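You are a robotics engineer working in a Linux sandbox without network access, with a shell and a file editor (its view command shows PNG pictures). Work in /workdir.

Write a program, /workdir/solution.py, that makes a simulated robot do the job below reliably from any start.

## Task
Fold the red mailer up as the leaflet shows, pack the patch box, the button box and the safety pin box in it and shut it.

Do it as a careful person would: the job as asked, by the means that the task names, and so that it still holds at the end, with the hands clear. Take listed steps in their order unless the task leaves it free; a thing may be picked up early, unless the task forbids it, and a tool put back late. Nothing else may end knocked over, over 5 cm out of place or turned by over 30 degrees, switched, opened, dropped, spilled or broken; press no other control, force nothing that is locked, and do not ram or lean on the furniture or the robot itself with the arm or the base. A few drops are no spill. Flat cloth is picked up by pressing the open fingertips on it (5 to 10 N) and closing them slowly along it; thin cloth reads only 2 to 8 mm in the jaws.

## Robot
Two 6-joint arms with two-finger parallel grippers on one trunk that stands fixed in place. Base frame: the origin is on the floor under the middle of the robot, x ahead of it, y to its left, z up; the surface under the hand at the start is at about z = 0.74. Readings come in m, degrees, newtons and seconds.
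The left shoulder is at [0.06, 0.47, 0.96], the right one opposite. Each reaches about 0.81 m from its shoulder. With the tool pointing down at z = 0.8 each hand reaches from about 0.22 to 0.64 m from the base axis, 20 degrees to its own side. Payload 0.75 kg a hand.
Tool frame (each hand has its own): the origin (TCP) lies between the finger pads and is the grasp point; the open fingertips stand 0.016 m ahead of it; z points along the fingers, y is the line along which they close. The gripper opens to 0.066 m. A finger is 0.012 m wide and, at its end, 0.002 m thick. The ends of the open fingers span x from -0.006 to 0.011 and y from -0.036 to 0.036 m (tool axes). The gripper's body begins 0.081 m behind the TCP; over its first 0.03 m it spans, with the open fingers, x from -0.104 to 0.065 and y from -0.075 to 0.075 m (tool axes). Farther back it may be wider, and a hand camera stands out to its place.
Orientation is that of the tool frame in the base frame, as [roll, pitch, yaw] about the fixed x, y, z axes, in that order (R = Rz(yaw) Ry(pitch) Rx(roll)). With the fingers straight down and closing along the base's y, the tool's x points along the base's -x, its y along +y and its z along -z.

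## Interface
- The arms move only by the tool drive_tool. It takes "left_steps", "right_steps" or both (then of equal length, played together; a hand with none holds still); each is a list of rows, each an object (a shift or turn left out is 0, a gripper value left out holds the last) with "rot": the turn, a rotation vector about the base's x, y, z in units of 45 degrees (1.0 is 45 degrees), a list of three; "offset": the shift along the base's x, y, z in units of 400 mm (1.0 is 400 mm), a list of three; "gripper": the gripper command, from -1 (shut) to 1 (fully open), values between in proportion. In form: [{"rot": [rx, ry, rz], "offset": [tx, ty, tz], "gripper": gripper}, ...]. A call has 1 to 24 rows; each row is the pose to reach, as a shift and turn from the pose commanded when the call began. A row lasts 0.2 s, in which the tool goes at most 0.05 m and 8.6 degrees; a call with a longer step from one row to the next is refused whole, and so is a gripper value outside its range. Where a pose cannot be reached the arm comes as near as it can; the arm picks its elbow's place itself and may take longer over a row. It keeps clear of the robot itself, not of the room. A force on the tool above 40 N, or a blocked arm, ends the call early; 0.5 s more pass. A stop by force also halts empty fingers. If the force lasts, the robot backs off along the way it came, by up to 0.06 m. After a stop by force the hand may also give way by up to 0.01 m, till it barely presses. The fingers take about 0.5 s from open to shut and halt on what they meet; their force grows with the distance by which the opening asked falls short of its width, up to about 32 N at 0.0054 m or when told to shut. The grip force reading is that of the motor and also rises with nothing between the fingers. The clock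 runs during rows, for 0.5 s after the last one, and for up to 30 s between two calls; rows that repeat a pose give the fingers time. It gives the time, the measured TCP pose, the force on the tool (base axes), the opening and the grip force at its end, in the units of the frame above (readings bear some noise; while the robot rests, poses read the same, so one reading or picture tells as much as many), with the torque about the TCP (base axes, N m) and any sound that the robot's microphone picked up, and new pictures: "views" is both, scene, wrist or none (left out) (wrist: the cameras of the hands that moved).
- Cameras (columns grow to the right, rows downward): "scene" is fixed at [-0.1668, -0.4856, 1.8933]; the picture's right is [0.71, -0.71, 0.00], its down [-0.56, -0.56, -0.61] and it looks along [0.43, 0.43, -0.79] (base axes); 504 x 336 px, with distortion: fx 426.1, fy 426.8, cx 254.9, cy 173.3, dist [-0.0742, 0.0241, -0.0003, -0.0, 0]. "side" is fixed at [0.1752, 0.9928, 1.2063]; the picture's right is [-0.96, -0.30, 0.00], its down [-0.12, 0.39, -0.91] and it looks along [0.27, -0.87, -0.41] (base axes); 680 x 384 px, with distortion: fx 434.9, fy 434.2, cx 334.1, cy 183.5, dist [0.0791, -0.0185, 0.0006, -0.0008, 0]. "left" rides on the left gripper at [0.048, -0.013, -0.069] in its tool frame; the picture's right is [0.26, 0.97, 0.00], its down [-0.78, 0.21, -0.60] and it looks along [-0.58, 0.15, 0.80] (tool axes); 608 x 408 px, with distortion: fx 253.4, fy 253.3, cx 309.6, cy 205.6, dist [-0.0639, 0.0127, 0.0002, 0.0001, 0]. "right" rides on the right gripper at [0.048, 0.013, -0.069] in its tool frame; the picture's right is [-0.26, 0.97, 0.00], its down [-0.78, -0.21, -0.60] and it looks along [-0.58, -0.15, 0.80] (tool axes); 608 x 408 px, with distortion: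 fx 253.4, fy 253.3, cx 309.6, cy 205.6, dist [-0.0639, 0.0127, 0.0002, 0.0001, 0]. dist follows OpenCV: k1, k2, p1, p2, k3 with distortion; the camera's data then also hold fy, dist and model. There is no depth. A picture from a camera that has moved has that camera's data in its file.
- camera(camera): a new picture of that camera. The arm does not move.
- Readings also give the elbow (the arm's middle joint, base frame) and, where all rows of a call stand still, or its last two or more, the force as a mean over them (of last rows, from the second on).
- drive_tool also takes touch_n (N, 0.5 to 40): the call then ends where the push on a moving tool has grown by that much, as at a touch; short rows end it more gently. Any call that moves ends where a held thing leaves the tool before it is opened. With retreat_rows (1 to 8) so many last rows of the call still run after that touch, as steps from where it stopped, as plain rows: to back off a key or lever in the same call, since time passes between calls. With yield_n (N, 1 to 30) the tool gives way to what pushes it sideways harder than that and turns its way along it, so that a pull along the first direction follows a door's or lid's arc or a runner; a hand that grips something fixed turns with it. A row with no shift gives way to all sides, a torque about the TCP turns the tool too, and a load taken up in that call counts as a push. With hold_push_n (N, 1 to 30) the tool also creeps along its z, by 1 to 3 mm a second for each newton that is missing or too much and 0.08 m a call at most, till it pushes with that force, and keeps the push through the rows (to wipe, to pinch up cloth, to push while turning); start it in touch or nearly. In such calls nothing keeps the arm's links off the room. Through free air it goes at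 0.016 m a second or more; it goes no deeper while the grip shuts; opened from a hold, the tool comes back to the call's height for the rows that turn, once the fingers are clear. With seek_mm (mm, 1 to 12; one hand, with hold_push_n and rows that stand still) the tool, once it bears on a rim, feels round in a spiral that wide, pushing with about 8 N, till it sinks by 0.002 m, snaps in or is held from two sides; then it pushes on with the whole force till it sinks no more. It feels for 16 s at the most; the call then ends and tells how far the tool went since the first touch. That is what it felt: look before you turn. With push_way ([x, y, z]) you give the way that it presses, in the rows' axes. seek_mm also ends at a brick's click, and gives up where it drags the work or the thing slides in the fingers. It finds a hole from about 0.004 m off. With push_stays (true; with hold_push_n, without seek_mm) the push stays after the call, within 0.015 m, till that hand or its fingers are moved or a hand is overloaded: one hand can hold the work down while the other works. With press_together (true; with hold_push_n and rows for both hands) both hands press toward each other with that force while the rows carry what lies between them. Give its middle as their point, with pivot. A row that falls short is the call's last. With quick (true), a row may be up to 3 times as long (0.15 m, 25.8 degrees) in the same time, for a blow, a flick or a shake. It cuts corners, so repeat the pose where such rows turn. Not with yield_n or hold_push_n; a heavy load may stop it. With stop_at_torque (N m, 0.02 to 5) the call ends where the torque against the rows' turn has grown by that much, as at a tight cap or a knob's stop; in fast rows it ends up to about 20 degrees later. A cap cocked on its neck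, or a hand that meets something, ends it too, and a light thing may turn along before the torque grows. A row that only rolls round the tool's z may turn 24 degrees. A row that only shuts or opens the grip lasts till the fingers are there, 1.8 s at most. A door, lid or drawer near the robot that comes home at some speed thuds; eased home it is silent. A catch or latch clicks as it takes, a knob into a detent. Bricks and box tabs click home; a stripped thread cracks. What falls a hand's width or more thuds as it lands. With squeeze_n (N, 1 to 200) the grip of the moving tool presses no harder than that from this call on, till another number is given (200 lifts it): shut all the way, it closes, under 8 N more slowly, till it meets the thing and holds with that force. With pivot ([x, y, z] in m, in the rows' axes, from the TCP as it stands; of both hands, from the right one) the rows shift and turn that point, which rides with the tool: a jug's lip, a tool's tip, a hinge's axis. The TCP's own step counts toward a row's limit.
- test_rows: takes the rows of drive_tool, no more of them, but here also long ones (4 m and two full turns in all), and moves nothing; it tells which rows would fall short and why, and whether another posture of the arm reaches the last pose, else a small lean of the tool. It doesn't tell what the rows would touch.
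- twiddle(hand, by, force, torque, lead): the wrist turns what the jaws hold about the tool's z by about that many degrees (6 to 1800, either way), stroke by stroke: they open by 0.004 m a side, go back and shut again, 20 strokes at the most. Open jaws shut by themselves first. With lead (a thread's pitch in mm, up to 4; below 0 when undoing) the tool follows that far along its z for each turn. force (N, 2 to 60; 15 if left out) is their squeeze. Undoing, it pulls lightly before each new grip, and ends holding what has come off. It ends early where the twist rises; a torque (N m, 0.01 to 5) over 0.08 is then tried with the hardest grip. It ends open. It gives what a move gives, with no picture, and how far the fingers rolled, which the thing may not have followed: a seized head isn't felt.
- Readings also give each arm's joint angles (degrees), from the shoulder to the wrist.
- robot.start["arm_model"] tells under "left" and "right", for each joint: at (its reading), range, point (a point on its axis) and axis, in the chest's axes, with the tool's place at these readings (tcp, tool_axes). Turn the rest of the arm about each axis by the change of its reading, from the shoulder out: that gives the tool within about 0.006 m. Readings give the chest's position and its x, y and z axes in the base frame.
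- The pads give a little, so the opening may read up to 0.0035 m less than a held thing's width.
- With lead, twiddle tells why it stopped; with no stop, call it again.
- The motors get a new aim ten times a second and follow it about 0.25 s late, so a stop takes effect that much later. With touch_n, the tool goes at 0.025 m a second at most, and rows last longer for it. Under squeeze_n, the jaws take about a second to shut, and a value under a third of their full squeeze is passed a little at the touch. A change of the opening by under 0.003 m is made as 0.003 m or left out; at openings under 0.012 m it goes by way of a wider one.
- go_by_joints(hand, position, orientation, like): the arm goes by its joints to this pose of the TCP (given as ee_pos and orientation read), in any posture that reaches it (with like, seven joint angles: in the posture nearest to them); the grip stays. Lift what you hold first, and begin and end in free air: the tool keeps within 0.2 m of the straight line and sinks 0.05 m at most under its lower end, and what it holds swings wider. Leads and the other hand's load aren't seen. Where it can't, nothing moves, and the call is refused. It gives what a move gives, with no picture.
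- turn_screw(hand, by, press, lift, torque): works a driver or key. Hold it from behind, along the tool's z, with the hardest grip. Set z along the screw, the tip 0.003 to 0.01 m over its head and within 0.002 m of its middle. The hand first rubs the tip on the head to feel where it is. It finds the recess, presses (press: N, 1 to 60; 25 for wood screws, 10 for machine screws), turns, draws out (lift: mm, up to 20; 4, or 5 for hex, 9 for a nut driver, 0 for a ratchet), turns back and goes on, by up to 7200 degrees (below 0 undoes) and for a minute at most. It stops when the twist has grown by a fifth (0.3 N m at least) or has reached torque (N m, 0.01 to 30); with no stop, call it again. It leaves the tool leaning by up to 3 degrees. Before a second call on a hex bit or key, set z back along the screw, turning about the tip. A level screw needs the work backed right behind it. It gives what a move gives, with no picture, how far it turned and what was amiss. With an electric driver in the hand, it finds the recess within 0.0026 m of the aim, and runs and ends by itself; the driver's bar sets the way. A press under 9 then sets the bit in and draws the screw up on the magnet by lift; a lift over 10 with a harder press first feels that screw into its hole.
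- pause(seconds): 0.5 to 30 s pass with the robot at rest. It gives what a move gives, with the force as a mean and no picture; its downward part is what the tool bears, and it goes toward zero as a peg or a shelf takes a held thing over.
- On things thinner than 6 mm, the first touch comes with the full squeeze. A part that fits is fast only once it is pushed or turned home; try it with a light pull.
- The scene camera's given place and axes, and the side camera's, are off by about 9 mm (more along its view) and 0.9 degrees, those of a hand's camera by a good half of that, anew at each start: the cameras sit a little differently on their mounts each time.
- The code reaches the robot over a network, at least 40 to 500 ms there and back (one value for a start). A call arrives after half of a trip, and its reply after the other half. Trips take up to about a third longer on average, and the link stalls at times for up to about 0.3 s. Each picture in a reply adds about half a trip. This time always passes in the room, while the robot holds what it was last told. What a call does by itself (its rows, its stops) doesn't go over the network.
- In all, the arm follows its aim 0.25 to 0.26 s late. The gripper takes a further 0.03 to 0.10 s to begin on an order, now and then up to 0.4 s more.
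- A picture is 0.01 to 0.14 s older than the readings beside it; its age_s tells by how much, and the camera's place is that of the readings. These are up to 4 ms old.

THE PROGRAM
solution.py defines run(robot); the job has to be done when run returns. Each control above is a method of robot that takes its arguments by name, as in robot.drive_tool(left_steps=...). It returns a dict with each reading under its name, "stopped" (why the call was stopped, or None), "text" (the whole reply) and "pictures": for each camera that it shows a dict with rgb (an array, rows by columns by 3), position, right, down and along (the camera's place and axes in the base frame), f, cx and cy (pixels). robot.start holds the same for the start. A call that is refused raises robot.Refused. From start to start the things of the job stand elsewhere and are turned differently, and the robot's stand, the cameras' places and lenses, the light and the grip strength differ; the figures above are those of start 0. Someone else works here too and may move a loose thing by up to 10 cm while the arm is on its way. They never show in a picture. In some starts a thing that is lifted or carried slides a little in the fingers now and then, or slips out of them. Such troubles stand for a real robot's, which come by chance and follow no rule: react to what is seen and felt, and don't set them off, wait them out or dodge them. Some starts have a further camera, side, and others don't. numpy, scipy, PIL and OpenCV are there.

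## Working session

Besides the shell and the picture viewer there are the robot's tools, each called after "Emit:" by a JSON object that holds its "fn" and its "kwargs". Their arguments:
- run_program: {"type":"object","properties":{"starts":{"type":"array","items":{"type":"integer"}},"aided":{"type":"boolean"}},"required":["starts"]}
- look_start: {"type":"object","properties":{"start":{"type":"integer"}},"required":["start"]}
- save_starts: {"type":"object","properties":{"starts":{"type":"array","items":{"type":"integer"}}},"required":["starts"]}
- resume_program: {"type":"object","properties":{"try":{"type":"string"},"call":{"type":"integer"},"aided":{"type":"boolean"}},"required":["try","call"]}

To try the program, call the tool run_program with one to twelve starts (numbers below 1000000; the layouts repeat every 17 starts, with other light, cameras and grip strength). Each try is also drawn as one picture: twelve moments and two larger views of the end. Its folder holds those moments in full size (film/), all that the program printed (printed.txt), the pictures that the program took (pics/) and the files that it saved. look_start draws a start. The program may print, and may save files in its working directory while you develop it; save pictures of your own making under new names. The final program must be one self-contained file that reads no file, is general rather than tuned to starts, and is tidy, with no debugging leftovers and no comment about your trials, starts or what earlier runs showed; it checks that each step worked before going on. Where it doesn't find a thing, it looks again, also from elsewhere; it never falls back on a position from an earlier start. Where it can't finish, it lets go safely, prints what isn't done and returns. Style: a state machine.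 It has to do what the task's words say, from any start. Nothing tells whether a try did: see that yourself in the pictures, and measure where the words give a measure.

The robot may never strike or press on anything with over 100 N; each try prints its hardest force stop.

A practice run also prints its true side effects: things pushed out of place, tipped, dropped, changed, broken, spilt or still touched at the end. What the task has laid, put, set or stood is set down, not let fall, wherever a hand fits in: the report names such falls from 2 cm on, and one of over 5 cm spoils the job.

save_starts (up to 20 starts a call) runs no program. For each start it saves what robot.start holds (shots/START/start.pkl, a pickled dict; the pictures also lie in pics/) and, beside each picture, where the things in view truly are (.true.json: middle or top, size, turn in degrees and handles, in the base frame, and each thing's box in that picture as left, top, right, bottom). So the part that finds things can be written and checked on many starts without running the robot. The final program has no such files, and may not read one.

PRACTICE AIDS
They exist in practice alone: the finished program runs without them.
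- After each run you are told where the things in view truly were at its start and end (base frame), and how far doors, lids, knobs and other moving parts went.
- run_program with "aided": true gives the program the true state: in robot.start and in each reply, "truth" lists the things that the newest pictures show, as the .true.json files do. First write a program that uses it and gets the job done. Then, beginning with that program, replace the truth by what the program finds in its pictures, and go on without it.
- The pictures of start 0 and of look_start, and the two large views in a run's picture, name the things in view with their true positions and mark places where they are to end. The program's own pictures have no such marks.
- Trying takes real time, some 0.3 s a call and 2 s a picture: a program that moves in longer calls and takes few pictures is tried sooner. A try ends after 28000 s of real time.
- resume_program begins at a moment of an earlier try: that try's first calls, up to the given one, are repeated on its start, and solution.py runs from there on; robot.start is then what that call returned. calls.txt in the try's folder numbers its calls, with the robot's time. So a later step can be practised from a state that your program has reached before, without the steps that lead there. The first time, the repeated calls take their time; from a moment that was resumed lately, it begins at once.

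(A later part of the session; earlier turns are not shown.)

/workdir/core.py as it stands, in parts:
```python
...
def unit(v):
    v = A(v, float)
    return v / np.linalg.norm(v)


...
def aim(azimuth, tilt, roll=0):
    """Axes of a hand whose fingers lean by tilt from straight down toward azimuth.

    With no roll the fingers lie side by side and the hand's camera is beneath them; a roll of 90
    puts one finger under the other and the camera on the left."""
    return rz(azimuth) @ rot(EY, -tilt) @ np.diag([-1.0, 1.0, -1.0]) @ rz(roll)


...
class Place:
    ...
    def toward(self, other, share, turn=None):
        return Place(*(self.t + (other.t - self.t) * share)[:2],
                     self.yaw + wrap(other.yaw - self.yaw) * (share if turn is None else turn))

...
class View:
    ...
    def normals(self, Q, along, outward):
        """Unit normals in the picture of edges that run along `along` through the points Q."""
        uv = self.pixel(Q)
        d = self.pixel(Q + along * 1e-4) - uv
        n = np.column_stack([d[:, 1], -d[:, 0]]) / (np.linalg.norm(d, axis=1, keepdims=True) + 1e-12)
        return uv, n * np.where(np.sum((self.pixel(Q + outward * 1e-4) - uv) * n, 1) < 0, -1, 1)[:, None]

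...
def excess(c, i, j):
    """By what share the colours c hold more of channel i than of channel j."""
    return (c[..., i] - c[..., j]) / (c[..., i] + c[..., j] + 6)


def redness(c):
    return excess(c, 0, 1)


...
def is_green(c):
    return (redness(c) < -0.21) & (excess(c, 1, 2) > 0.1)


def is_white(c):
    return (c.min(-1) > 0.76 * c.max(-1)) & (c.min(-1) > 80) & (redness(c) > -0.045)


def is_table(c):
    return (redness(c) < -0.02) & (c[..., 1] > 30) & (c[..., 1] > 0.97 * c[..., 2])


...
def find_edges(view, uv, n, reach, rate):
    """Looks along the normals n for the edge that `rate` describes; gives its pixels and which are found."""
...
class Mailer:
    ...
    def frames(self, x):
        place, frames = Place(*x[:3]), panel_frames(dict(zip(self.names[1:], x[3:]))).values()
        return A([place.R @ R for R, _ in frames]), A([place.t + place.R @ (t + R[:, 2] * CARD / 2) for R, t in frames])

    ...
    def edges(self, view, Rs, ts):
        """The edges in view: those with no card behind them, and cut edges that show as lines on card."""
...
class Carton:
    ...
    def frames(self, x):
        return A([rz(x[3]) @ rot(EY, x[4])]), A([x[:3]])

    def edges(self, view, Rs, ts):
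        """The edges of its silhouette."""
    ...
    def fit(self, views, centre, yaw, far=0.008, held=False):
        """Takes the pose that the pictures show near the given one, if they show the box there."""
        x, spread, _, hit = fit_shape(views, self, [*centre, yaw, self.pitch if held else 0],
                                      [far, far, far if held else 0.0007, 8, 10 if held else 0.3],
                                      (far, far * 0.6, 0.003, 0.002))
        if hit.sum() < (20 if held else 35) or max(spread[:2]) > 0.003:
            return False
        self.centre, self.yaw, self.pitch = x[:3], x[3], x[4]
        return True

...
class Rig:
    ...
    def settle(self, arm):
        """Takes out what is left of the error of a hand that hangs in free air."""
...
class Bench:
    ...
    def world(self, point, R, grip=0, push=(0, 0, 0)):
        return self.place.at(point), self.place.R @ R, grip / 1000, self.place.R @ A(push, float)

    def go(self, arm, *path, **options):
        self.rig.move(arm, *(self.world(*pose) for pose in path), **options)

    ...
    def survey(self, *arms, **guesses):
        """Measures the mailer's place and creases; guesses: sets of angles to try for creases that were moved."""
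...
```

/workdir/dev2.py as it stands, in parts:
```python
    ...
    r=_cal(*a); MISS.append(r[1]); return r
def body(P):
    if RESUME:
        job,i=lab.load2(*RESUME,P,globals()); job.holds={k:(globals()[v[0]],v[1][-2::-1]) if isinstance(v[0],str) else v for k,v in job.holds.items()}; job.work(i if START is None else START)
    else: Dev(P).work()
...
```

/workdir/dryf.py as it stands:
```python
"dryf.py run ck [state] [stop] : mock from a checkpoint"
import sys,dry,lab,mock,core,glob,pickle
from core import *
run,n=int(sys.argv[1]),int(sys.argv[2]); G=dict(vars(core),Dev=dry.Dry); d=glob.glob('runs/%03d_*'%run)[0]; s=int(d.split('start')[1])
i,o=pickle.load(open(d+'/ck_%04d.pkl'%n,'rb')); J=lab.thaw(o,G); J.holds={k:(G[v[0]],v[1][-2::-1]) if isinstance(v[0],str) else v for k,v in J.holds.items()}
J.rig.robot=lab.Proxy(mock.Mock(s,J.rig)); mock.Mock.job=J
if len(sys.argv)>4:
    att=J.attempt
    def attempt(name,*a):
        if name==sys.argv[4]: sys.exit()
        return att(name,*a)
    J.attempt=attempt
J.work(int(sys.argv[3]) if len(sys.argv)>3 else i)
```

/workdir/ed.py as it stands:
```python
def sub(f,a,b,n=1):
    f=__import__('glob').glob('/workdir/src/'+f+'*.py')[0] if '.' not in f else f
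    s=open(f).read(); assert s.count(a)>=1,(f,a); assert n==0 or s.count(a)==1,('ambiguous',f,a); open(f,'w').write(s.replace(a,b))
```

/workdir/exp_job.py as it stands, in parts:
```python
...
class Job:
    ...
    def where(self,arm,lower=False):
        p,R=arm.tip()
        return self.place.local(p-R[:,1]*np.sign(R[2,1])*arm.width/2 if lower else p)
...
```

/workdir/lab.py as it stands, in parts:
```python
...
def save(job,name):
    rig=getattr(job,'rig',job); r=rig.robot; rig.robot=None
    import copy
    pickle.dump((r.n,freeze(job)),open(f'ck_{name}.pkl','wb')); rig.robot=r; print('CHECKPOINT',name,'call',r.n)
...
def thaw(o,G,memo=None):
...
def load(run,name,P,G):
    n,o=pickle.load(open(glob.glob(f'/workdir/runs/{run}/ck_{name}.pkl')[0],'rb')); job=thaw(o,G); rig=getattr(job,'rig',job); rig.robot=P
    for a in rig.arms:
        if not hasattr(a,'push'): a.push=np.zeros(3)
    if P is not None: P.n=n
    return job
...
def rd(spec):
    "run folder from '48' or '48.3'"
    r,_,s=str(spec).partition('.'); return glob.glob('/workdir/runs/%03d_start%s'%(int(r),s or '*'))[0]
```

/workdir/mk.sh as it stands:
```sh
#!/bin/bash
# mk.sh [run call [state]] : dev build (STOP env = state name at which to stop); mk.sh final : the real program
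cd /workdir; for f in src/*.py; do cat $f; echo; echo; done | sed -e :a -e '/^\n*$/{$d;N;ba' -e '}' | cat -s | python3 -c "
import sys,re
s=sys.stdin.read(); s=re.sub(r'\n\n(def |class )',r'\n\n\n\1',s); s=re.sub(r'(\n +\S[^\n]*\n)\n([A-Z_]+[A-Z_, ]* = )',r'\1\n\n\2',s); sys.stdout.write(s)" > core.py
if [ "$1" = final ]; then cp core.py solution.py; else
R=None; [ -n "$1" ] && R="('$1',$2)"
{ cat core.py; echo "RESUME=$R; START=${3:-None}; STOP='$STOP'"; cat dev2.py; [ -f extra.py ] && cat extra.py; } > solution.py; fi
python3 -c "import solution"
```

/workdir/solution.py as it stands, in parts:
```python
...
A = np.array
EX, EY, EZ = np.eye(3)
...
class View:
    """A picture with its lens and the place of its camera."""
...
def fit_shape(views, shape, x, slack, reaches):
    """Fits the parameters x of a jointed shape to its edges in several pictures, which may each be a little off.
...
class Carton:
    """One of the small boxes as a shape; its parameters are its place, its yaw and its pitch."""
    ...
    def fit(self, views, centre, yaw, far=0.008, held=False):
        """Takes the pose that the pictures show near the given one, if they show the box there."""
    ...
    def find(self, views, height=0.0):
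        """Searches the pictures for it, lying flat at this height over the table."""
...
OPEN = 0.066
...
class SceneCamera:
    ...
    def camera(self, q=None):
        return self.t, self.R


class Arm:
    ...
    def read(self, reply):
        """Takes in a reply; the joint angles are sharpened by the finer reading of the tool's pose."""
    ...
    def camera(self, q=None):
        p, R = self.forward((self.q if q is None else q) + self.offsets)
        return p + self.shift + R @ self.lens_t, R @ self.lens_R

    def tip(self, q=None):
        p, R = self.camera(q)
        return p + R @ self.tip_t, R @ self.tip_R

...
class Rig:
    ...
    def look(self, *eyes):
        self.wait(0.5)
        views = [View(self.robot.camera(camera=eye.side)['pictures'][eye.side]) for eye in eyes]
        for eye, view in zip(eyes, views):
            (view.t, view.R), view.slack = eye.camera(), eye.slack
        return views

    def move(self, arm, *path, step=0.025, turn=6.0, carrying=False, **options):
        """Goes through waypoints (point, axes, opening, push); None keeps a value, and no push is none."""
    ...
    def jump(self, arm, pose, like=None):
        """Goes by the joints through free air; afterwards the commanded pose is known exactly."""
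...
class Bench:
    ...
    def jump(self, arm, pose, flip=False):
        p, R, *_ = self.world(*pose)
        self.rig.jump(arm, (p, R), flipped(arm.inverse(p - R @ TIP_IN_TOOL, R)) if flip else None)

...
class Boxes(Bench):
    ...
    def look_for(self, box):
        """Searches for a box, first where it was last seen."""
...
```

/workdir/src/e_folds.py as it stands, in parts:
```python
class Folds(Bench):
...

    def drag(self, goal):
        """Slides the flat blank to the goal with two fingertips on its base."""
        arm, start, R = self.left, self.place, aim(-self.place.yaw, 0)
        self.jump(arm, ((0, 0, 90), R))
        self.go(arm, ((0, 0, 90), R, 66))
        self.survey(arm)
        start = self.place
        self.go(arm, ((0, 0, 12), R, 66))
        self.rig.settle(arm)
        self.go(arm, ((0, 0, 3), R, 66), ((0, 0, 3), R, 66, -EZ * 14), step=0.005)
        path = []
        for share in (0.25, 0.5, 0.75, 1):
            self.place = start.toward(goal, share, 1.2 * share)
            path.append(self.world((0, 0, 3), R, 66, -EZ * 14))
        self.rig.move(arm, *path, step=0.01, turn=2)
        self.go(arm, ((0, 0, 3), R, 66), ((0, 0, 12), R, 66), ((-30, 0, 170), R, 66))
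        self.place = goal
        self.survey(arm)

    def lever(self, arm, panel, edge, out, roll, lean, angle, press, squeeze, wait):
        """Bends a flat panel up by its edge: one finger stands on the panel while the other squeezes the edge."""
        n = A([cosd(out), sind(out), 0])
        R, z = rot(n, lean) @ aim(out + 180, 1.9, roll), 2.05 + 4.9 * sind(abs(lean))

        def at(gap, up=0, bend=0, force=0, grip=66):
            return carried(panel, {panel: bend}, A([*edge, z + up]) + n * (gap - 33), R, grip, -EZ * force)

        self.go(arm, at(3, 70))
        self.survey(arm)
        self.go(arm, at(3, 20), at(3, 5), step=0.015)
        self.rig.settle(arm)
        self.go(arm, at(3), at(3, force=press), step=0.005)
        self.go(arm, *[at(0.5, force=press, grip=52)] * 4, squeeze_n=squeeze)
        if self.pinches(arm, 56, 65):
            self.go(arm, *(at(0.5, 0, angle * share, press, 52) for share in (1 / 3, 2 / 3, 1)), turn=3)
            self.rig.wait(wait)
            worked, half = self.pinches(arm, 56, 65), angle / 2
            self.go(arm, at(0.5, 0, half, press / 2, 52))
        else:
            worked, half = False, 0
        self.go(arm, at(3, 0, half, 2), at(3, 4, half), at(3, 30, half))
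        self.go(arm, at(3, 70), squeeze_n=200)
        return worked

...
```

View /workdir/v/a.png

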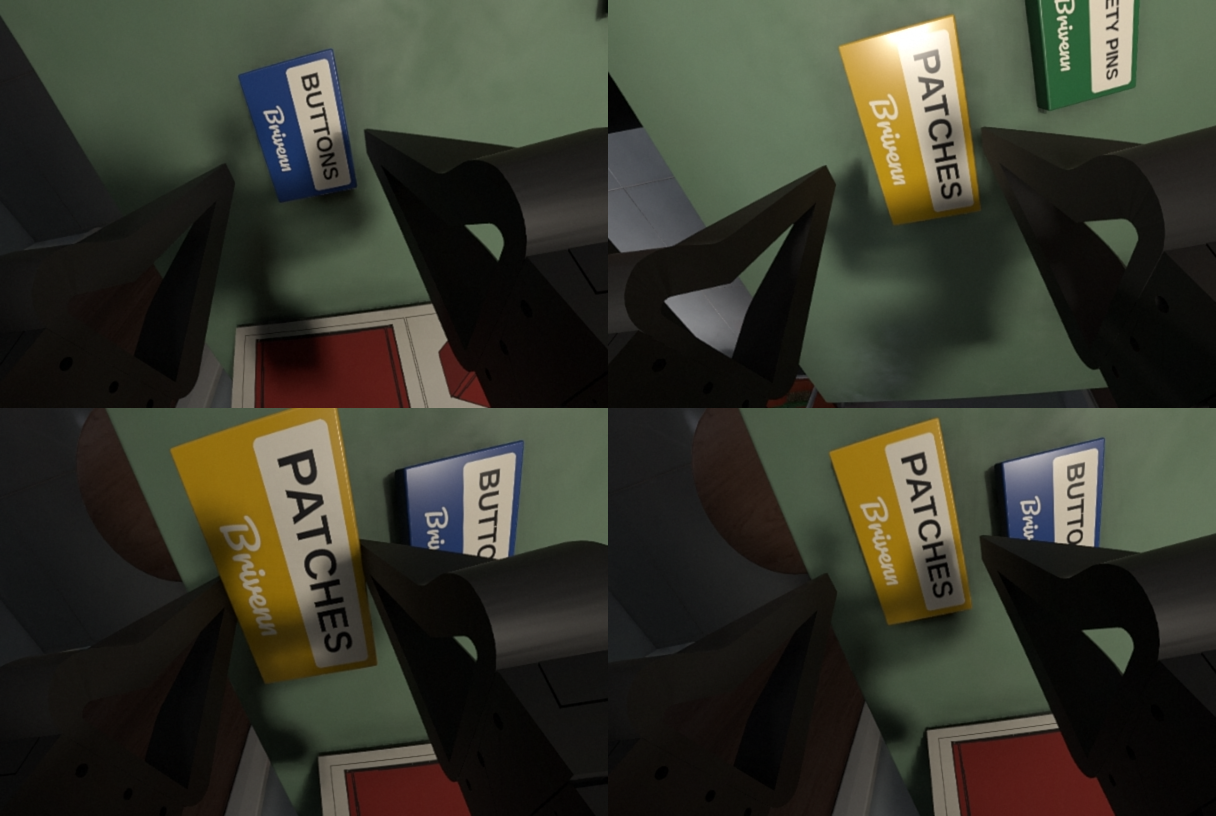

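```bash
cd /workdir; cat > mont.py <<'E'
"mont.py run cols scale name... : montage of pics into v/a.png"
import sys,lab
from PIL import Image
d=lab.rd(sys.argv[1]); c=int(sys.argv[2]); s=float(sys.argv[3]); I=[Image.open(f'{d}/{n if "/" in n else "pics/"+n}.png') for n in sys.argv[4:]]
w,h=int(608*s),int(408*s); im=Image.new('RGB',(w*c,h*-(-len(I)//c)))
for i,x in enumerate(I): im.paste(x.resize((w,int(x.height*w/x.width)),Image.LANCZOS),(w*(i%c),h*(i//c)))
im.save('/workdir/v/a.png')
E
python3 mont.py 48.2 2 0.9 127_right 131_right 136_right 132_scene
```

```text
(no output)
```

View /workdir/v/a.png

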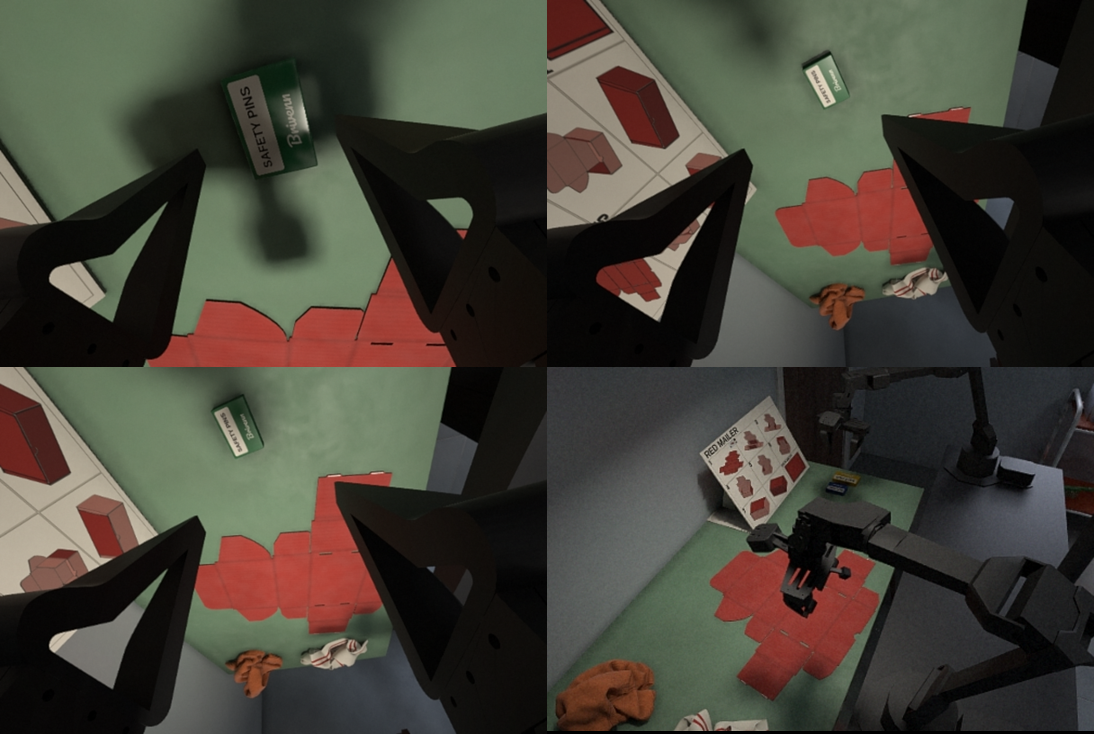

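```bash
cd /workdir; python3 - <<'E'
from PIL import Image; import numpy as np
from core import *
im=np.array(Image.open('runs/048_start2/pics/127_right.png').convert('RGB')).astype('float32')
for n,(x,y) in dict(table_lit=(100,100),shadow=(230,110),shadow2=(360,100),shadow3=(290,50),box=(305,90),box2=(252,90),box3=(330,180),label=(270,100),finger=(100,260),finger2=(520,160),finger3=(450,200)).items():
    p=im[y-2:y+3,x-2:x+3].reshape(-1,3); print(n,p.mean(0).round(),p.std(0).round(1),'red %.2f'%redness(p).mean(),'gb %.2f'%excess(p,1,2).mean())
m=np.stack([is_green(im),is_table(im)&~is_green(im),is_white(im)],-1)*255
Image.fromarray(np.hstack([np.clip(im*3,0,255),m]).astype('uint8')[:260]).save('v/a.png')
E
```

```text
table_lit [103. 122.  94.] [0.8 0.6 0.7] red -0.08 gb 0.12
shadow [31. 36. 26.] [1. 1. 1.] red -0.07 gb 0.15
shadow2 [24. 31. 25.] [1.2 1.2 0.9] red -0.10 gb 0.10
shadow3 [32. 39. 29.] [0.6 0.7 0.6] red -0.09 gb 0.13
box [11. 31. 15.] [0.8 0.8 0.6] red -0.42 gb 0.30
box2 [15. 33. 17.] [8.  5.5 6. ] red -0.34 gb 0.28
box3 [19. 38. 23.] [2.2 1.4 1.8] red -0.30 gb 0.23
label [52. 48. 41.] [21.8 21.5 20.7] red 0.04 gb 0.08
finger [9. 9. 6.] [0.7 0.6 0.6] red 0.02 gb 0.11
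finger2 [17. 17. 13.] [1.7 1.5 1.1] red -0.00 gb 0.11
finger3 [18. 19. 14.] [1.  0.9 0.7] red -0.02 gb 0.13
```

View /workdir/v/a.png

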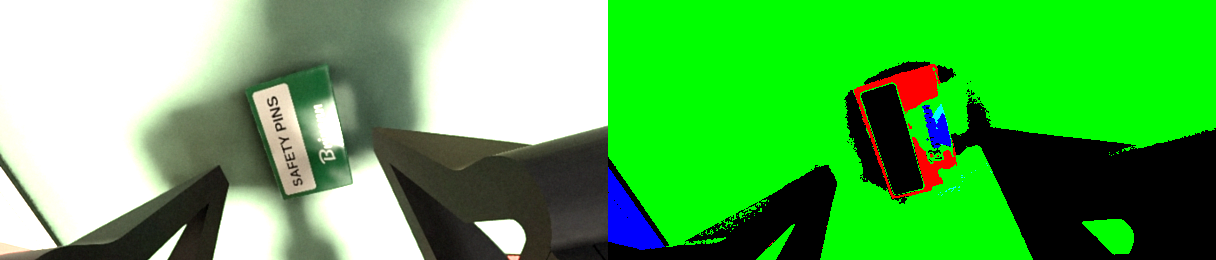

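```bash
cd /workdir; python3 - <<'E'
from ed import sub
sub('b1',"return (redness(c) < -0.02) & (c[..., 1] > 30) & (c[..., 1] > 0.97 * c[..., 2])",
 "green = c[..., 1]\n    return (redness(c) < np.where(green > 30, -0.02, -0.04)) & (green > 14) & (green > 0.97 * c[..., 2])")
sub('f_','''        arm = self.right
        for _ in range(4):
            R, thought = choose(), box.centre
            if R is None:
                return None
            self.rig.jump(arm, (thought + EZ * 0.07, R))
            self.rig.move(arm, (thought + EZ * 0.04, R, OPEN))
            views = self.rig.look(arm)
            if not (box.fit(views, box.centre, box.yaw) or box.find(views)):
                self.look_for(box)
            elif np.linalg.norm(box.centre - thought) < 0.012:
                return choose()
        return None
''','''        arm, sure = self.right, False
        for _ in range(5):
            R, thought = choose(), box.centre
            if R is None:
                return None
            self.rig.jump(arm, (thought + EZ * 0.07, R))
            self.rig.move(arm, (thought + EZ * 0.04, R, OPEN))
            views = self.rig.look(arm)
            seen = box.fit(views, box.centre, box.yaw) or box.find(views)
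            if not (seen or sure):
                self.look_for(box)
            near = np.linalg.norm(box.centre - thought) < 0.012
            if near and (seen or sure):
                return choose()
            sure = near
        return None
''')
E
cat >> dev2.py <<'E'
_fit=Carton.fit; PROXY=[]
def _cfit(self,views,centre,yaw,far=0.008,held=False):
    ok=_fit(self,views,centre,yaw,far,held)
    if PROXY:
        P=PROXY[0]; pickle.dump(dict(views=[dict(v.__dict__,rgb=v.rgb.astype('uint8')) for v in views],name=self.name,centre=centre,yaw=yaw,held=held,ok=ok,T=P.ALL.get(self.name)),open('bx_%04d_%s.pkl'%(P.n,self.name[:3]),'wb'))
        if not ok: print('   [%d] no fit %s'%(P.n,self.name))
    return ok
Carton.fit=_cfit
E
sed -i 's/^def body(P):/def body(P):\n    PROXY.append(P)/' dev2.py; ./mk.sh; cat > tb.py <<'E'
import sys,pickle,json,glob,numpy as np,lab,solution
from solution import *
from PIL import Image
def views(run):
    d=lab.rd(run); L=pickle.load(open(d+'/log.pkl','rb')); cks=sorted(glob.glob(d+'/ck_*.pkl')); J=lab.thaw(pickle.load(open(cks[2],'rb'))[1],vars(solution))
    pics=[p for p in sorted(glob.glob(d+'/pics/*_right.png')) if not p.split('/')[-1].startswith('000')]; k=0
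    for e in L:
        if 'right_width' in e['r']: J.right.read(e['r'])
        if e['name']=='camera' and e['kw']['camera']=='right':
            f=pics[k]; k+=1; m=json.load(open(f[:-3]+'json')); m['rgb']=np.array(Image.open(f).convert('RGB')); v=View(m); v.t,v.R=J.right.camera(); yield e['n'],f,v,{t['name']:t for t in e['r'].get('truth') or []},J
for run in sys.argv[1:]:
    out=[]
    for n,f,v,T,J in views(run):
        if n>140: break
        for b in J.cartons:
            if b.name in T and np.linalg.norm(A(T[b.name]['centre'])-J.right.tip()[0])<.07 and T[b.name]['centre'][2]<.75:
                t=T[b.name]; x,sp,_,hit=fit_shape([v],b,[*t['centre'],t['yaw'],0],[.008,.008,.0007,8,.3],(.008,.005,.003,.002)); out.append('%d %s h%d/%d %s'%(n,b.name[:3],hit.sum(),len(hit),np.append((x[:2]-t['centre'][:2])*1e3,x[3]-t['yaw']).round().astype(int)))
    print(run,'; '.join(out))
E
python3 tb.py 48.2 48.3 48.13 48.10 43
```

```text
48.2 66 but h63/72 [ 6  0 -1]; 83 but h71/72 [ 5  0 -1]; 87 pat h92/92 [6 1 0]; 103 pat h90/92 [ 5 -1 -1]; 107 saf h47/62 [ 7 -1  1]; 121 saf h51/62 [ 7 -2  0]; 140 saf h47/62 [ 7 -1  1]
48.3 66 but h65/72 [-3  0  0]; 84 but h71/72 [-4 -2 -1]; 88 pat h70/71 [-4 -2  0]; 105 pat h65/76 [-4 -2  0]; 109 saf h47/51 [-4 -1  0]; 128 saf h41/50 [-3 -2 -1]
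48.13 66 but h55/72 [-1  3  0]; 85 but h36/72 [0 5 0]; 89 pat h56/71 [-1  5  0]; 108 pat h45/69 [1 5 0]; 112 saf h48/70 [0 4 1]; 121 saf h37/62 [0 4 1]; 131 but h22/77 [1 7 0]; 137 saf h42/62 [1 5 1]
48.10 66 but h68/72 [ 0  2 -1]; 82 but h70/72 [ 3  4 -1]; 86 pat h88/92 [1 2 0]; 102 pat h91/92 [3 4 0]; 106 saf h52/70 [0 6 0]; 123 saf h47/70 [0 5 0]
43 63 but h69/72 [2 3 0]; 79 but h65/72 [2 2 0]; 83 pat h73/92 [2 3 0]; 102 pat h68/92 [2 2 0]; 110 saf h55/70 [1 3 0]; 126 saf h54/62 [3 1 0]
```

```bash
cd /workdir; cat > tb2.py <<'E'
import sys; a=sys.argv[1:]; sys.argv=sys.argv[:1]
from tb import *
import cv2
ims=[]
for n,f,v,T,J in views(a[0]):
    if str(n) in a[1:]:
        im=cv2.resize(v.rgb,None,fx=2,fy=2,interpolation=cv2.INTER_CUBIC).clip(0,255).astype('uint8')
        for b in J.cartons:
            if b.name in T and np.linalg.norm(A(T[b.name]['centre'])-J.right.tip()[0])<.07:
                t=T[b.name]; x,sp,_,hit=fit_shape([v],b,[*t['centre'],t['yaw'],0],[.008,.008,.0007,8,.3],(.008,.005,.003,.002))
                rate,part,P,al,ou=b.edges(v,*b.frames(x))[0]; uv,nn=v.normals((P-v.t)@v.R,al@v.R,ou@v.R); fo,g=find_edges(v,uv,nn,4,rate)
                for p,q,k in zip(uv,fo,g):
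                    cv2.circle(im,tuple((p*2+.5).astype(int)),1,(255,0,0),-1)
                    if k: cv2.circle(im,tuple((q*2+.5).astype(int)),2,(255,255,255),1)
        ims.append(im[60:460,400:860])
Image.fromarray(np.hstack(ims)).save('v/a.png')
E
python3 tb2.py 48.13 85 108 121
```

```text
(no output)
```

View /workdir/v/a.png

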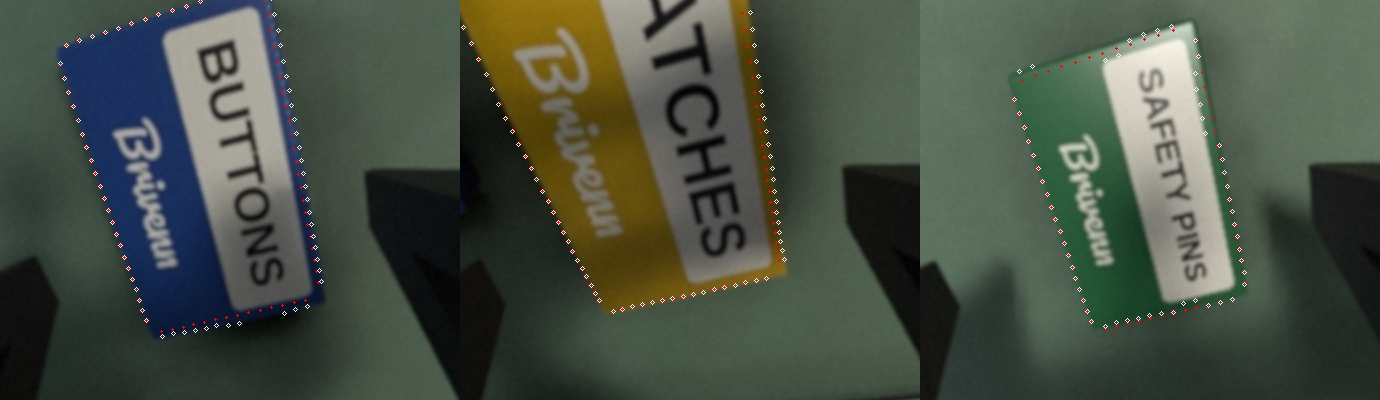

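```bash
cd /workdir; python3 - <<'E'
from ed import sub
sub('b2',"far if held else 0.0007, 8","far if held else 0.002, 8")
sub('b2',"(20 if held else 35)","(20 if held else 30)")
s=open('src/e_folds.py').read(); a=s.index('    def drag('); b=s.index('    def lever(')
s=s[:a]+'''    def drag(self, goal):
        """Slides the flat blank to the goal with two fingertips on the root of an ear, where it turns most easily."""
        arm, R, press = self.left, aim(-90, 0), -EZ * 13

        def at(z, push=(0, 0, 0)):
            return (-94, 104, z), R, 60, push

        self.jump(arm, at(100))
        self.go(arm, at(100))
        self.survey(arm)
        self.go(arm, at(12))
        self.rig.settle(arm)
        self.go(arm, at(3), at(3, press), step=0.005)
        start, path = self.place, []
        pull = 7 * unit(goal.at(at(3)[0]) - start.at(at(3)[0]))
        for share in (0, 0.25, 0.5, 0.75, 1):
            self.place = start.toward(goal, share)
            path.append((*self.world(*at(3))[:3], press + pull))
        self.rig.move(arm, *path, step=0.01, turn=2)
        self.go(arm, at(3, press), at(3), at(12), at(100), ((-30, 0, 170), aim(-goal.yaw, 0), 66))
        self.survey(arm)

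'''+s[b:]
open('src/e_folds.py','w').write(s)
sub('dryf.py',"run,n=int(sys.argv[1]),int(sys.argv[2]); G=dict(vars(core),Dev=dry.Dry); d=glob.glob('runs/%03d_*'%run)[0]","run,n=sys.argv[1],int(sys.argv[2]); G=dict(vars(core),Dev=dry.Dry); d=lab.rd(run)")
E
./mk.sh; for r in "48.10 123" "48.3 128" "48.13 160"; do python3 dryf.py $r 5 'measure the blank'; done;  python3 dryf.py 48.2 103 5 'measure the blank'
```

```text
slide the blank
slide the blank
slide the blank
slide the blank
```

```bash
cd /workdir; STOP='lift the right edge' ./mk.sh
```

```text
(no output)
```

Emit:
{"fn": "run_program", "kwargs": {"starts": [2,10,13,3], "aided": true}}

```text
start 2: the program ran to its end; ended at 98 s after 73 calls; force stops 0; side effects: none; picture: runs/049_start2/film.png
truly, at the start (base frame, m): red mailer middle [0.365, 0.25, 0.741], turned -100.0 degrees; patch box middle [0.378, -0.131, 0.748], turned -88.0 degrees; red mailer inside top [0.369, 0.249, 0.743], turned -100.0 degrees; button box middle [0.292, -0.106, 0.748], turned -94.0 degrees; safety pin box middle [0.457, -0.097, 0.748], turned -84.0 degrees; red mailer right inner wall middle [0.326, 0.04, 0.741], turned to 0.0 degrees (shut 90.0, open 0.0); red mailer right wall top middle [0.333, 0.078, 0.741], turned to 0.0 degrees (shut 90.0, open 0.0); red mailer right outer wall middle [0.341, 0.117, 0.741], turned to -0.0 degrees (shut 90.0, open 0.0); red mailer right back ear middle [0.436, 0.114, 0.741], turned to 0.0 degrees (shut 90.0, open 0.0); red mailer right front ear middle [0.25, 0.148, 0.741], turned to -0.0 degrees (shut 90.0, open 0.0); red mailer right lid wing middle [0.53, 0.104, 0.741], turned to 0.0 degrees (shut 90.0, open 0.0); red mailer front wall middle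 [0.271, 0.267, 0.741], turned to 0.0 degrees (shut 90.0, open 0.0); red mailer back wall middle [0.459, 0.233, 0.741], turned to -0.0 degrees (shut 90.0, open 0.0); red mailer left front ear middle [0.294, 0.386, 0.741], turned to -0.0 degrees (shut 90.0, open 0.0); red mailer left outer wall middle [0.389, 0.383, 0.741], turned to -0.0 degrees (shut 90.0, open 0.0); red mailer lid middle [0.551, 0.216, 0.741], turned to -0.0 degrees (shut 90.0, open 0.0)
truly, at the end (base frame, m): red mailer middle [0.365, 0.25, 0.741], turned -100.0 degrees; patch box middle [0.378, -0.131, 0.748], turned -88.0 degrees; red mailer inside top [0.369, 0.249, 0.743], turned -100.0 degrees; button box middle [0.242, -0.034, 0.748], turned -92.0 degrees; safety pin box middle [0.457, -0.097, 0.748], turned -84.0 degrees; red mailer left front ear middle [0.294, 0.386, 0.741], turned to -0.0 degrees (shut 90.0, open 0.0); red mailer left outer wall middle [0.389, 0.383, 0.741], turned to -0.0 degrees (shut 90.0, open 0.0); red mailer left wall top middle [0.396, 0.422, 0.741], turned to 0.0 degrees (shut 90.0, open 0.0); red mailer left inner wall middle [0.403, 0.461, 0.741], turned to 0.0 degrees (shut 90.0, open 0.0); red mailer front wall middle [0.271, 0.267, 0.741], turned to 0.0 degrees (shut 90.0, open 0.0); red mailer left back ear middle [0.479, 0.353, 0.741], turned to 0.0 degrees (shut 90.0, open 0.0); red mailer back wall middle [0.459, 0.233, 0.741], turned to -0.0 degrees (shut 90.0, open 0.0); red mailer right front ear middle [0.25, 0.148, 0.741], turned to -0.0 degrees (shut 90.0, open 0.0); tea towel middle [0.402, 0.651, 0.76], its own corners [[0.445, 0.638, 0.741], [0.481, 0.758, 0.742], [0.404, 0.738, 0.742], [0.287, 0.594, 0.741]], 24% lying open; red mailer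 right outer wall middle [0.341, 0.117, 0.741], turned to -0.0 degrees (shut 90.0, open 0.0); red mailer left lid wing middle [0.571, 0.329, 0.741], turned to 0.0 degrees (shut 90.0, open 0.0)
truly, parts that move: red mailer right inner wall turns from 90 (shut) to 0 (open) degrees: 0 at the start, 0 to 0 on the way, 0 at the end; red mailer right wall top turns from 90 (shut) to 0 (open) degrees: 0 at the start, 0 to 0 on the way, 0 at the end; red mailer right outer wall turns from 90 (shut) to 0 (open) degrees: -0 at the start, -0 to -0 on the way, -0 at the end; red mailer right back ear turns from 90 (shut) to 0 (open) degrees: 0 at the start, 0 to 0 on the way, 0 at the end; red mailer right front ear turns from 90 (shut) to 0 (open) degrees: -0 at the start, -0 to -0 on the way, -0 at the end; red mailer right lid wing turns from 90 (shut) to 0 (open) degrees: 0 at the start, 0 to 0 on the way, 0 at the end; red mailer front wall turns from 90 (shut) to 0 (open) degrees: 0 at the start, 0 to 0 on the way, 0 at the end; red mailer back wall turns from 90 (shut) to 0 (open) degrees: -0 at the start, -0 to -0 on the way, -0 at the end

start 10: the program ran to its end; ended at 628 s after 359 calls; force stops 0; side effects: none; picture: runs/049_start10/film.png
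truly, at the start (base frame, m): red mailer middle [0.422, 0.262, 0.741], turned -85.0 degrees; patch box middle [0.42, -0.115, 0.748], turned -75.0 degrees; red mailer inside top [0.426, 0.262, 0.743], turned -85.0 degrees; button box middle [0.332, -0.127, 0.748], turned -79.0 degrees; safety pin box middle [0.519, -0.101, 0.748], turned -88.0 degrees; red mailer front wall middle [0.327, 0.254, 0.741], turned to 0.0 degrees (shut 90.0, open 0.0); red mailer right outer wall middle [0.433, 0.127, 0.741], turned to -0.0 degrees (shut 90.0, open 0.0); red mailer back wall middle [0.518, 0.27, 0.741], turned to -0.0 degrees (shut 90.0, open 0.0); red mailer right front ear middle [0.338, 0.133, 0.741], turned to -0.0 degrees (shut 90.0, open 0.0); red mailer right back ear middle [0.526, 0.148, 0.741], turned to 0.0 degrees (shut 90.0, open 0.0); red mailer right wall top middle [0.436, 0.088, 0.741], turned to 0.0 degrees (shut 90.0, open 0.0); red mailer left outer wall middle [0.412, 0.396, 0.741], turned to -0.0 degrees (shut 90.0, open 0.0); red mailer left front ear middle [0.319, 0.375, 0.741], turned to -0.0 degrees (shut 90.0, open 0.0); red mailer right inner wall middle [0.439, 0.048, 0.741], turned to 0.0 degrees (shut 90.0, open 0.0); red mailer left back ear middle [0.506, 0.39, 0.741], turned to 0.0 degrees (shut 90.0, open 0.0); red mailer lid middle [0.611, 0.277, 0.741], turned to -0.0 degrees (shut 90.0, open 0.0)
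truly, at the end (base frame, m): red mailer middle [0.375, 0.001, 0.741], turned -91.0 degrees; patch box middle [0.497, -0.352, 0.748], turned 0.0 degrees; red mailer inside top [0.379, 0.001, 0.743], turned -91.0 degrees; button box middle [0.507, -0.277, 0.748], turned 1.0 degrees; safety pin box middle [0.541, -0.214, 0.748], turned 0.0 degrees; red mailer left inner wall middle [0.377, 0.215, 0.742], turned to 0.4 degrees (shut 90.0, open 0.0); red mailer right inner wall middle [0.373, -0.213, 0.742], turned to 0.0 degrees (shut 90.0, open 0.0); red mailer left lid wing middle [0.459, 0.115, 0.869], turned to 0.0 degrees (shut 90.0, open 0.0); red mailer right lid wing middle [0.457, -0.114, 0.869], turned to -1.2 degrees (shut 90.0, open 0.0); red mailer left wall top middle [0.377, 0.176, 0.742], turned to 0.4 degrees (shut 90.0, open 0.0); red mailer right wall top middle [0.373, -0.173, 0.742], turned to 0.1 degrees (shut 90.0, open 0.0); red mailer left outer wall middle [0.377, 0.136, 0.741], turned to -0.0 degrees (shut 90.0, open 0.0); red mailer left front ear middle [0.344, 0.096, 0.777], turned to 91.0 degrees (shut 90.0, open 0.0); tea towel middle [0.452, 0.651, 0.76], its own corners [[0.495, 0.638, 0.741], [0.531, 0.758, 0.742], [0.454, 0.738, 0.742], [0.337, 0.594, 0.741]], 24% lying open; red mailer right outer wall middle [0.374, -0.134, 0.742], turned to 0.0 degrees (shut 90.0, open 0.0); red mailer right front ear middle [0.342, -0.093, 0.777], turned to 91.3 degrees (shut 90.0, open 0.0)
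truly, parts that move: red mailer front wall turns from 90 (shut) to 0 (open) degrees: 0 at the start, 0 to 149.7 on the way, 89.8 at the end; red mailer right outer wall turns from 90 (shut) to 0 (open) degrees: -0 at the start, -5 to 0.8 on the way, 0 at the end; red mailer back wall turns from 90 (shut) to 0 (open) degrees: -0 at the start, -0 to 86.3 on the way, 84.5 at the end; red mailer right front ear turns from 90 (shut) to 0 (open) degrees: -0 at the start, -33.1 to 155.1 on the way, 91.3 at the end; red mailer right back ear turns from 90 (shut) to 0 (open) degrees: 0 at the start, -25.2 to 156.9 on the way, 92.2 at the end; red mailer right wall top turns from 90 (shut) to 0 (open) degrees: 0 at the start, 0 to 4.6 on the way, 0.1 at the end; red mailer left outer wall turns from 90 (shut) to 0 (open) degrees: -0 at the start, -0.6 to 0.6 on the way, -0 at the end; red mailer left front ear turns from 90 (shut) to 0 (open) degrees: -0 at the start, -33.1 to 154.6 on the way, 91 at the end

start 13: the program ran to its end; ended at 628 s after 379 calls; force stops 0; side effects: none; picture: runs/049_start13/film.png
truly, at the start (base frame, m): red mailer middle [0.425, 0.293, 0.741], turned -77.0 degrees; patch box middle [0.415, -0.044, 0.748], turned -91.0 degrees; red mailer inside top [0.429, 0.294, 0.743], turned -77.0 degrees; button box middle [0.345, -0.085, 0.748], turned -82.0 degrees; safety pin box middle [0.497, -0.052, 0.748], turned -58.0 degrees; red mailer right inner wall middle [0.474, 0.084, 0.741], turned to 0.0 degrees (shut 90.0, open 0.0); red mailer right front ear middle [0.362, 0.153, 0.741], turned to -0.0 degrees (shut 90.0, open 0.0); red mailer right wall top middle [0.465, 0.123, 0.741], turned to 0.0 degrees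 (shut 90.0, open 0.0); red mailer right outer wall middle [0.456, 0.161, 0.741], turned to -0.0 degrees (shut 90.0, open 0.0); red mailer front wall middle [0.333, 0.271, 0.741], turned to 0.0 degrees (shut 90.0, open 0.0); red mailer left front ear middle [0.306, 0.389, 0.741], turned to -0.0 degrees (shut 90.0, open 0.0); red mailer right back ear middle [0.545, 0.196, 0.741], turned to 0.0 degrees (shut 90.0, open 0.0); red mailer left outer wall middle [0.394, 0.424, 0.741], turned to -0.0 degrees (shut 90.0, open 0.0); red mailer back wall middle [0.518, 0.315, 0.741], turned to -0.0 degrees (shut 90.0, open 0.0); red mailer left wall top middle [0.385, 0.463, 0.741], turned to 0.0 degrees (shut 90.0, open 0.0); red mailer left back ear middle [0.489, 0.433, 0.741], turned to 0.0 degrees (shut 90.0, open 0.0)
truly, at the end (base frame, m): red mailer middle [0.437, 0.161, 0.741], turned -58.0 degrees; patch box middle [0.537, -0.207, 0.748], turned 0.0 degrees; red mailer inside top [0.441, 0.163, 0.743], turned -58.0 degrees; button box middle [0.509, -0.281, 0.748], turned 0.0 degrees; safety pin box middle [0.499, -0.343, 0.748], turned 0.0 degrees; red mailer left lid wing middle [0.433, 0.293, 0.871], turned to -2.5 degrees (shut 90.0, open 0.0); red mailer tuck flap middle [0.489, 0.193, 0.961], turned to 0.1 degrees (shut 90.0, open 0.0); red mailer left inner wall middle [0.325, 0.343, 0.742], turned to -0.1 degrees (shut 90.0, open 0.0); red mailer left back ear middle [0.432, 0.3, 0.776], turned to -11.3 degrees (shut 90.0, open 0.0); red mailer left wall top middle [0.345, 0.31, 0.742], turned to -0.1 degrees (shut 90.0, open 0.0); red mailer left outer wall middle [0.366, 0.276, 0.742], turned to 0.1 degrees (shut 90.0, open 0.0); red mailer lid middle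 [0.492, 0.195, 0.871], turned to 9.6 degrees (shut 90.0, open 0.0); red mailer left front ear middle [0.294, 0.215, 0.742], turned to 0.8 degrees (shut 90.0, open 0.0); red mailer back wall middle [0.491, 0.194, 0.778], turned to 83.3 degrees (shut 90.0, open 0.0); red mailer front wall middle [0.356, 0.111, 0.742], turned to 0.0 degrees (shut 90.0, open 0.0); red mailer right lid wing middle [0.553, 0.098, 0.871], turned to 0.2 degrees (shut 90.0, open 0.0)
truly, parts that move: red mailer right inner wall turns from 90 (shut) to 0 (open) degrees: 0 at the start, 0 to 1.5 on the way, 0.1 at the end; red mailer right front ear turns from 90 (shut) to 0 (open) degrees: -0 at the start, -0 to 1.4 on the way, 1.3 at the end; red mailer right wall top turns from 90 (shut) to 0 (open) degrees: 0 at the start, -0.2 to 2.1 on the way, -0.2 at the end; red mailer right outer wall turns from 90 (shut) to 0 (open) degrees: -0 at the start, -3 to 0.9 on the way, 0 at the end; red mailer front wall turns from 90 (shut) to 0 (open) degrees: 0 at the start, 0 to 0.3 on the way, 0 at the end; red mailer left front ear turns from 90 (shut) to 0 (open) degrees: -0 at the start, -0 to 0.8 on the way, 0.8 at the end; red mailer right back ear turns from 90 (shut) to 0 (open) degrees: 0 at the start, -25.1 to 0.6 on the way, -11.3 at the end; red mailer left outer wall turns from 90 (shut) to 0 (open) degrees: -0 at the start, -0.4 to 0.6 on the way, 0.1 at the end

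start 3: the program ran to its end; ended at 538 s after 323 calls; force stops 0; side effects: none; picture: runs/049_start3/film.png
truly, at the start (base frame, m): red mailer middle [0.415, 0.36, 0.741], turned -83.0 degrees; patch box middle [0.443, -0.029, 0.748], turned -79.0 degrees; red mailer inside top [0.419, 0.36, 0.743], turned -83.0 degrees; button box middle [0.324, -0.013, 0.748], turned -103.0 degrees; safety pin box middle [0.529, -0.011, 0.748], turned -102.0 degrees; red mailer right inner wall middle [0.441, 0.147, 0.741], turned to 0.0 degrees (shut 90.0, open 0.0); red mailer right front ear middle [0.336, 0.228, 0.741], turned to -0.0 degrees (shut 90.0, open 0.0); red mailer right wall top middle [0.436, 0.186, 0.741], turned to 0.0 degrees (shut 90.0, open 0.0); red mailer right outer wall middle [0.431, 0.226, 0.741], turned to -0.0 degrees (shut 90.0, open 0.0); red mailer front wall middle [0.321, 0.348, 0.741], turned to 0.0 degrees (shut 90.0, open 0.0); red mailer right back ear middle [0.523, 0.25, 0.741], turned to 0.0 degrees (shut 90.0, open 0.0); red mailer left front ear middle [0.307, 0.469, 0.741], turned to -0.0 degrees (shut 90.0, open 0.0); red mailer back wall middle [0.51, 0.371, 0.741], turned to -0.0 degrees (shut 90.0, open 0.0); red mailer left outer wall middle [0.399, 0.494, 0.741], turned to -0.0 degrees (shut 90.0, open 0.0)
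truly, at the end (base frame, m): red mailer middle [0.436, 0.185, 0.741], turned -55.0 degrees; patch box middle [0.542, -0.204, 0.748], turned 0.0 degrees; red mailer inside top [0.439, 0.188, 0.743], turned -55.0 degrees; button box middle [0.512, -0.274, 0.748], turned 0.0 degrees; safety pin box middle [0.595, -0.273, 0.748], turned -180.0 degrees; red mailer left lid wing middle [0.419, 0.313, 0.871], turned to -0.6 degrees (shut 90.0, open 0.0); red mailer tuck flap middle [0.477, 0.214, 0.961], turned to 0.1 degrees (shut 90.0, open 0.0); red mailer left inner wall middle [0.313, 0.361, 0.742], turned to -0.0 degrees (shut 90.0, open 0.0); red mailer left back ear middle [0.422, 0.323, 0.776], turned to -11.7 degrees (shut 90.0, open 0.0); red mailer left wall top middle [0.336, 0.329, 0.742], turned to -0.0 degrees (shut 90.0, open 0.0); red mailer lid middle [0.484, 0.219, 0.871], turned to 11.0 degrees (shut 90.0, open 0.0); red mailer left outer wall middle [0.358, 0.296, 0.742], turned to 0.0 degrees (shut 90.0, open 0.0); red mailer left front ear middle [0.289, 0.231, 0.742], turned to 0.9 degrees (shut 90.0, open 0.0); red mailer back wall middle [0.487, 0.221, 0.778], turned to 85.0 degrees (shut 90.0, open 0.0); red mailer front wall middle [0.357, 0.131, 0.742], turned to 0.0 degrees (shut 90.0, open 0.0); red mailer right lid wing middle [0.549, 0.125, 0.871], turned to 0.8 degrees (shut 90.0, open 0.0)
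truly, parts that move: red mailer right inner wall turns from 90 (shut) to 0 (open) degrees: 0 at the start, 0 to 0.4 on the way, 0.2 at the end; red mailer right front ear turns from 90 (shut) to 0 (open) degrees: -0 at the start, -0 to 0.9 on the way, 0.9 at the end; red mailer right wall top turns from 90 (shut) to 0 (open) degrees: 0 at the start, -0.2 to 0.7 on the way, -0.2 at the end; red mailer right outer wall turns from 90 (shut) to 0 (open) degrees: -0 at the start, -1.2 to 0.7 on the way, 0 at the end; red mailer front wall turns from 90 (shut) to 0 (open) degrees: 0 at the start, 0 to 0.1 on the way, 0 at the end; red mailer right back ear turns from 90 (shut) to 0 (open) degrees: 0 at the start, -25.5 to 0.7 on the way, -11.7 at the end; red mailer left front ear turns from 90 (shut) to 0 (open) degrees: -0 at the start, -0 to 1 on the way, 0.9 at the end; red mailer back wall turns from 90 (shut) to 0 (open) degrees: -0 at the start, -0 to 86.1 on the way, 85 at the end
```

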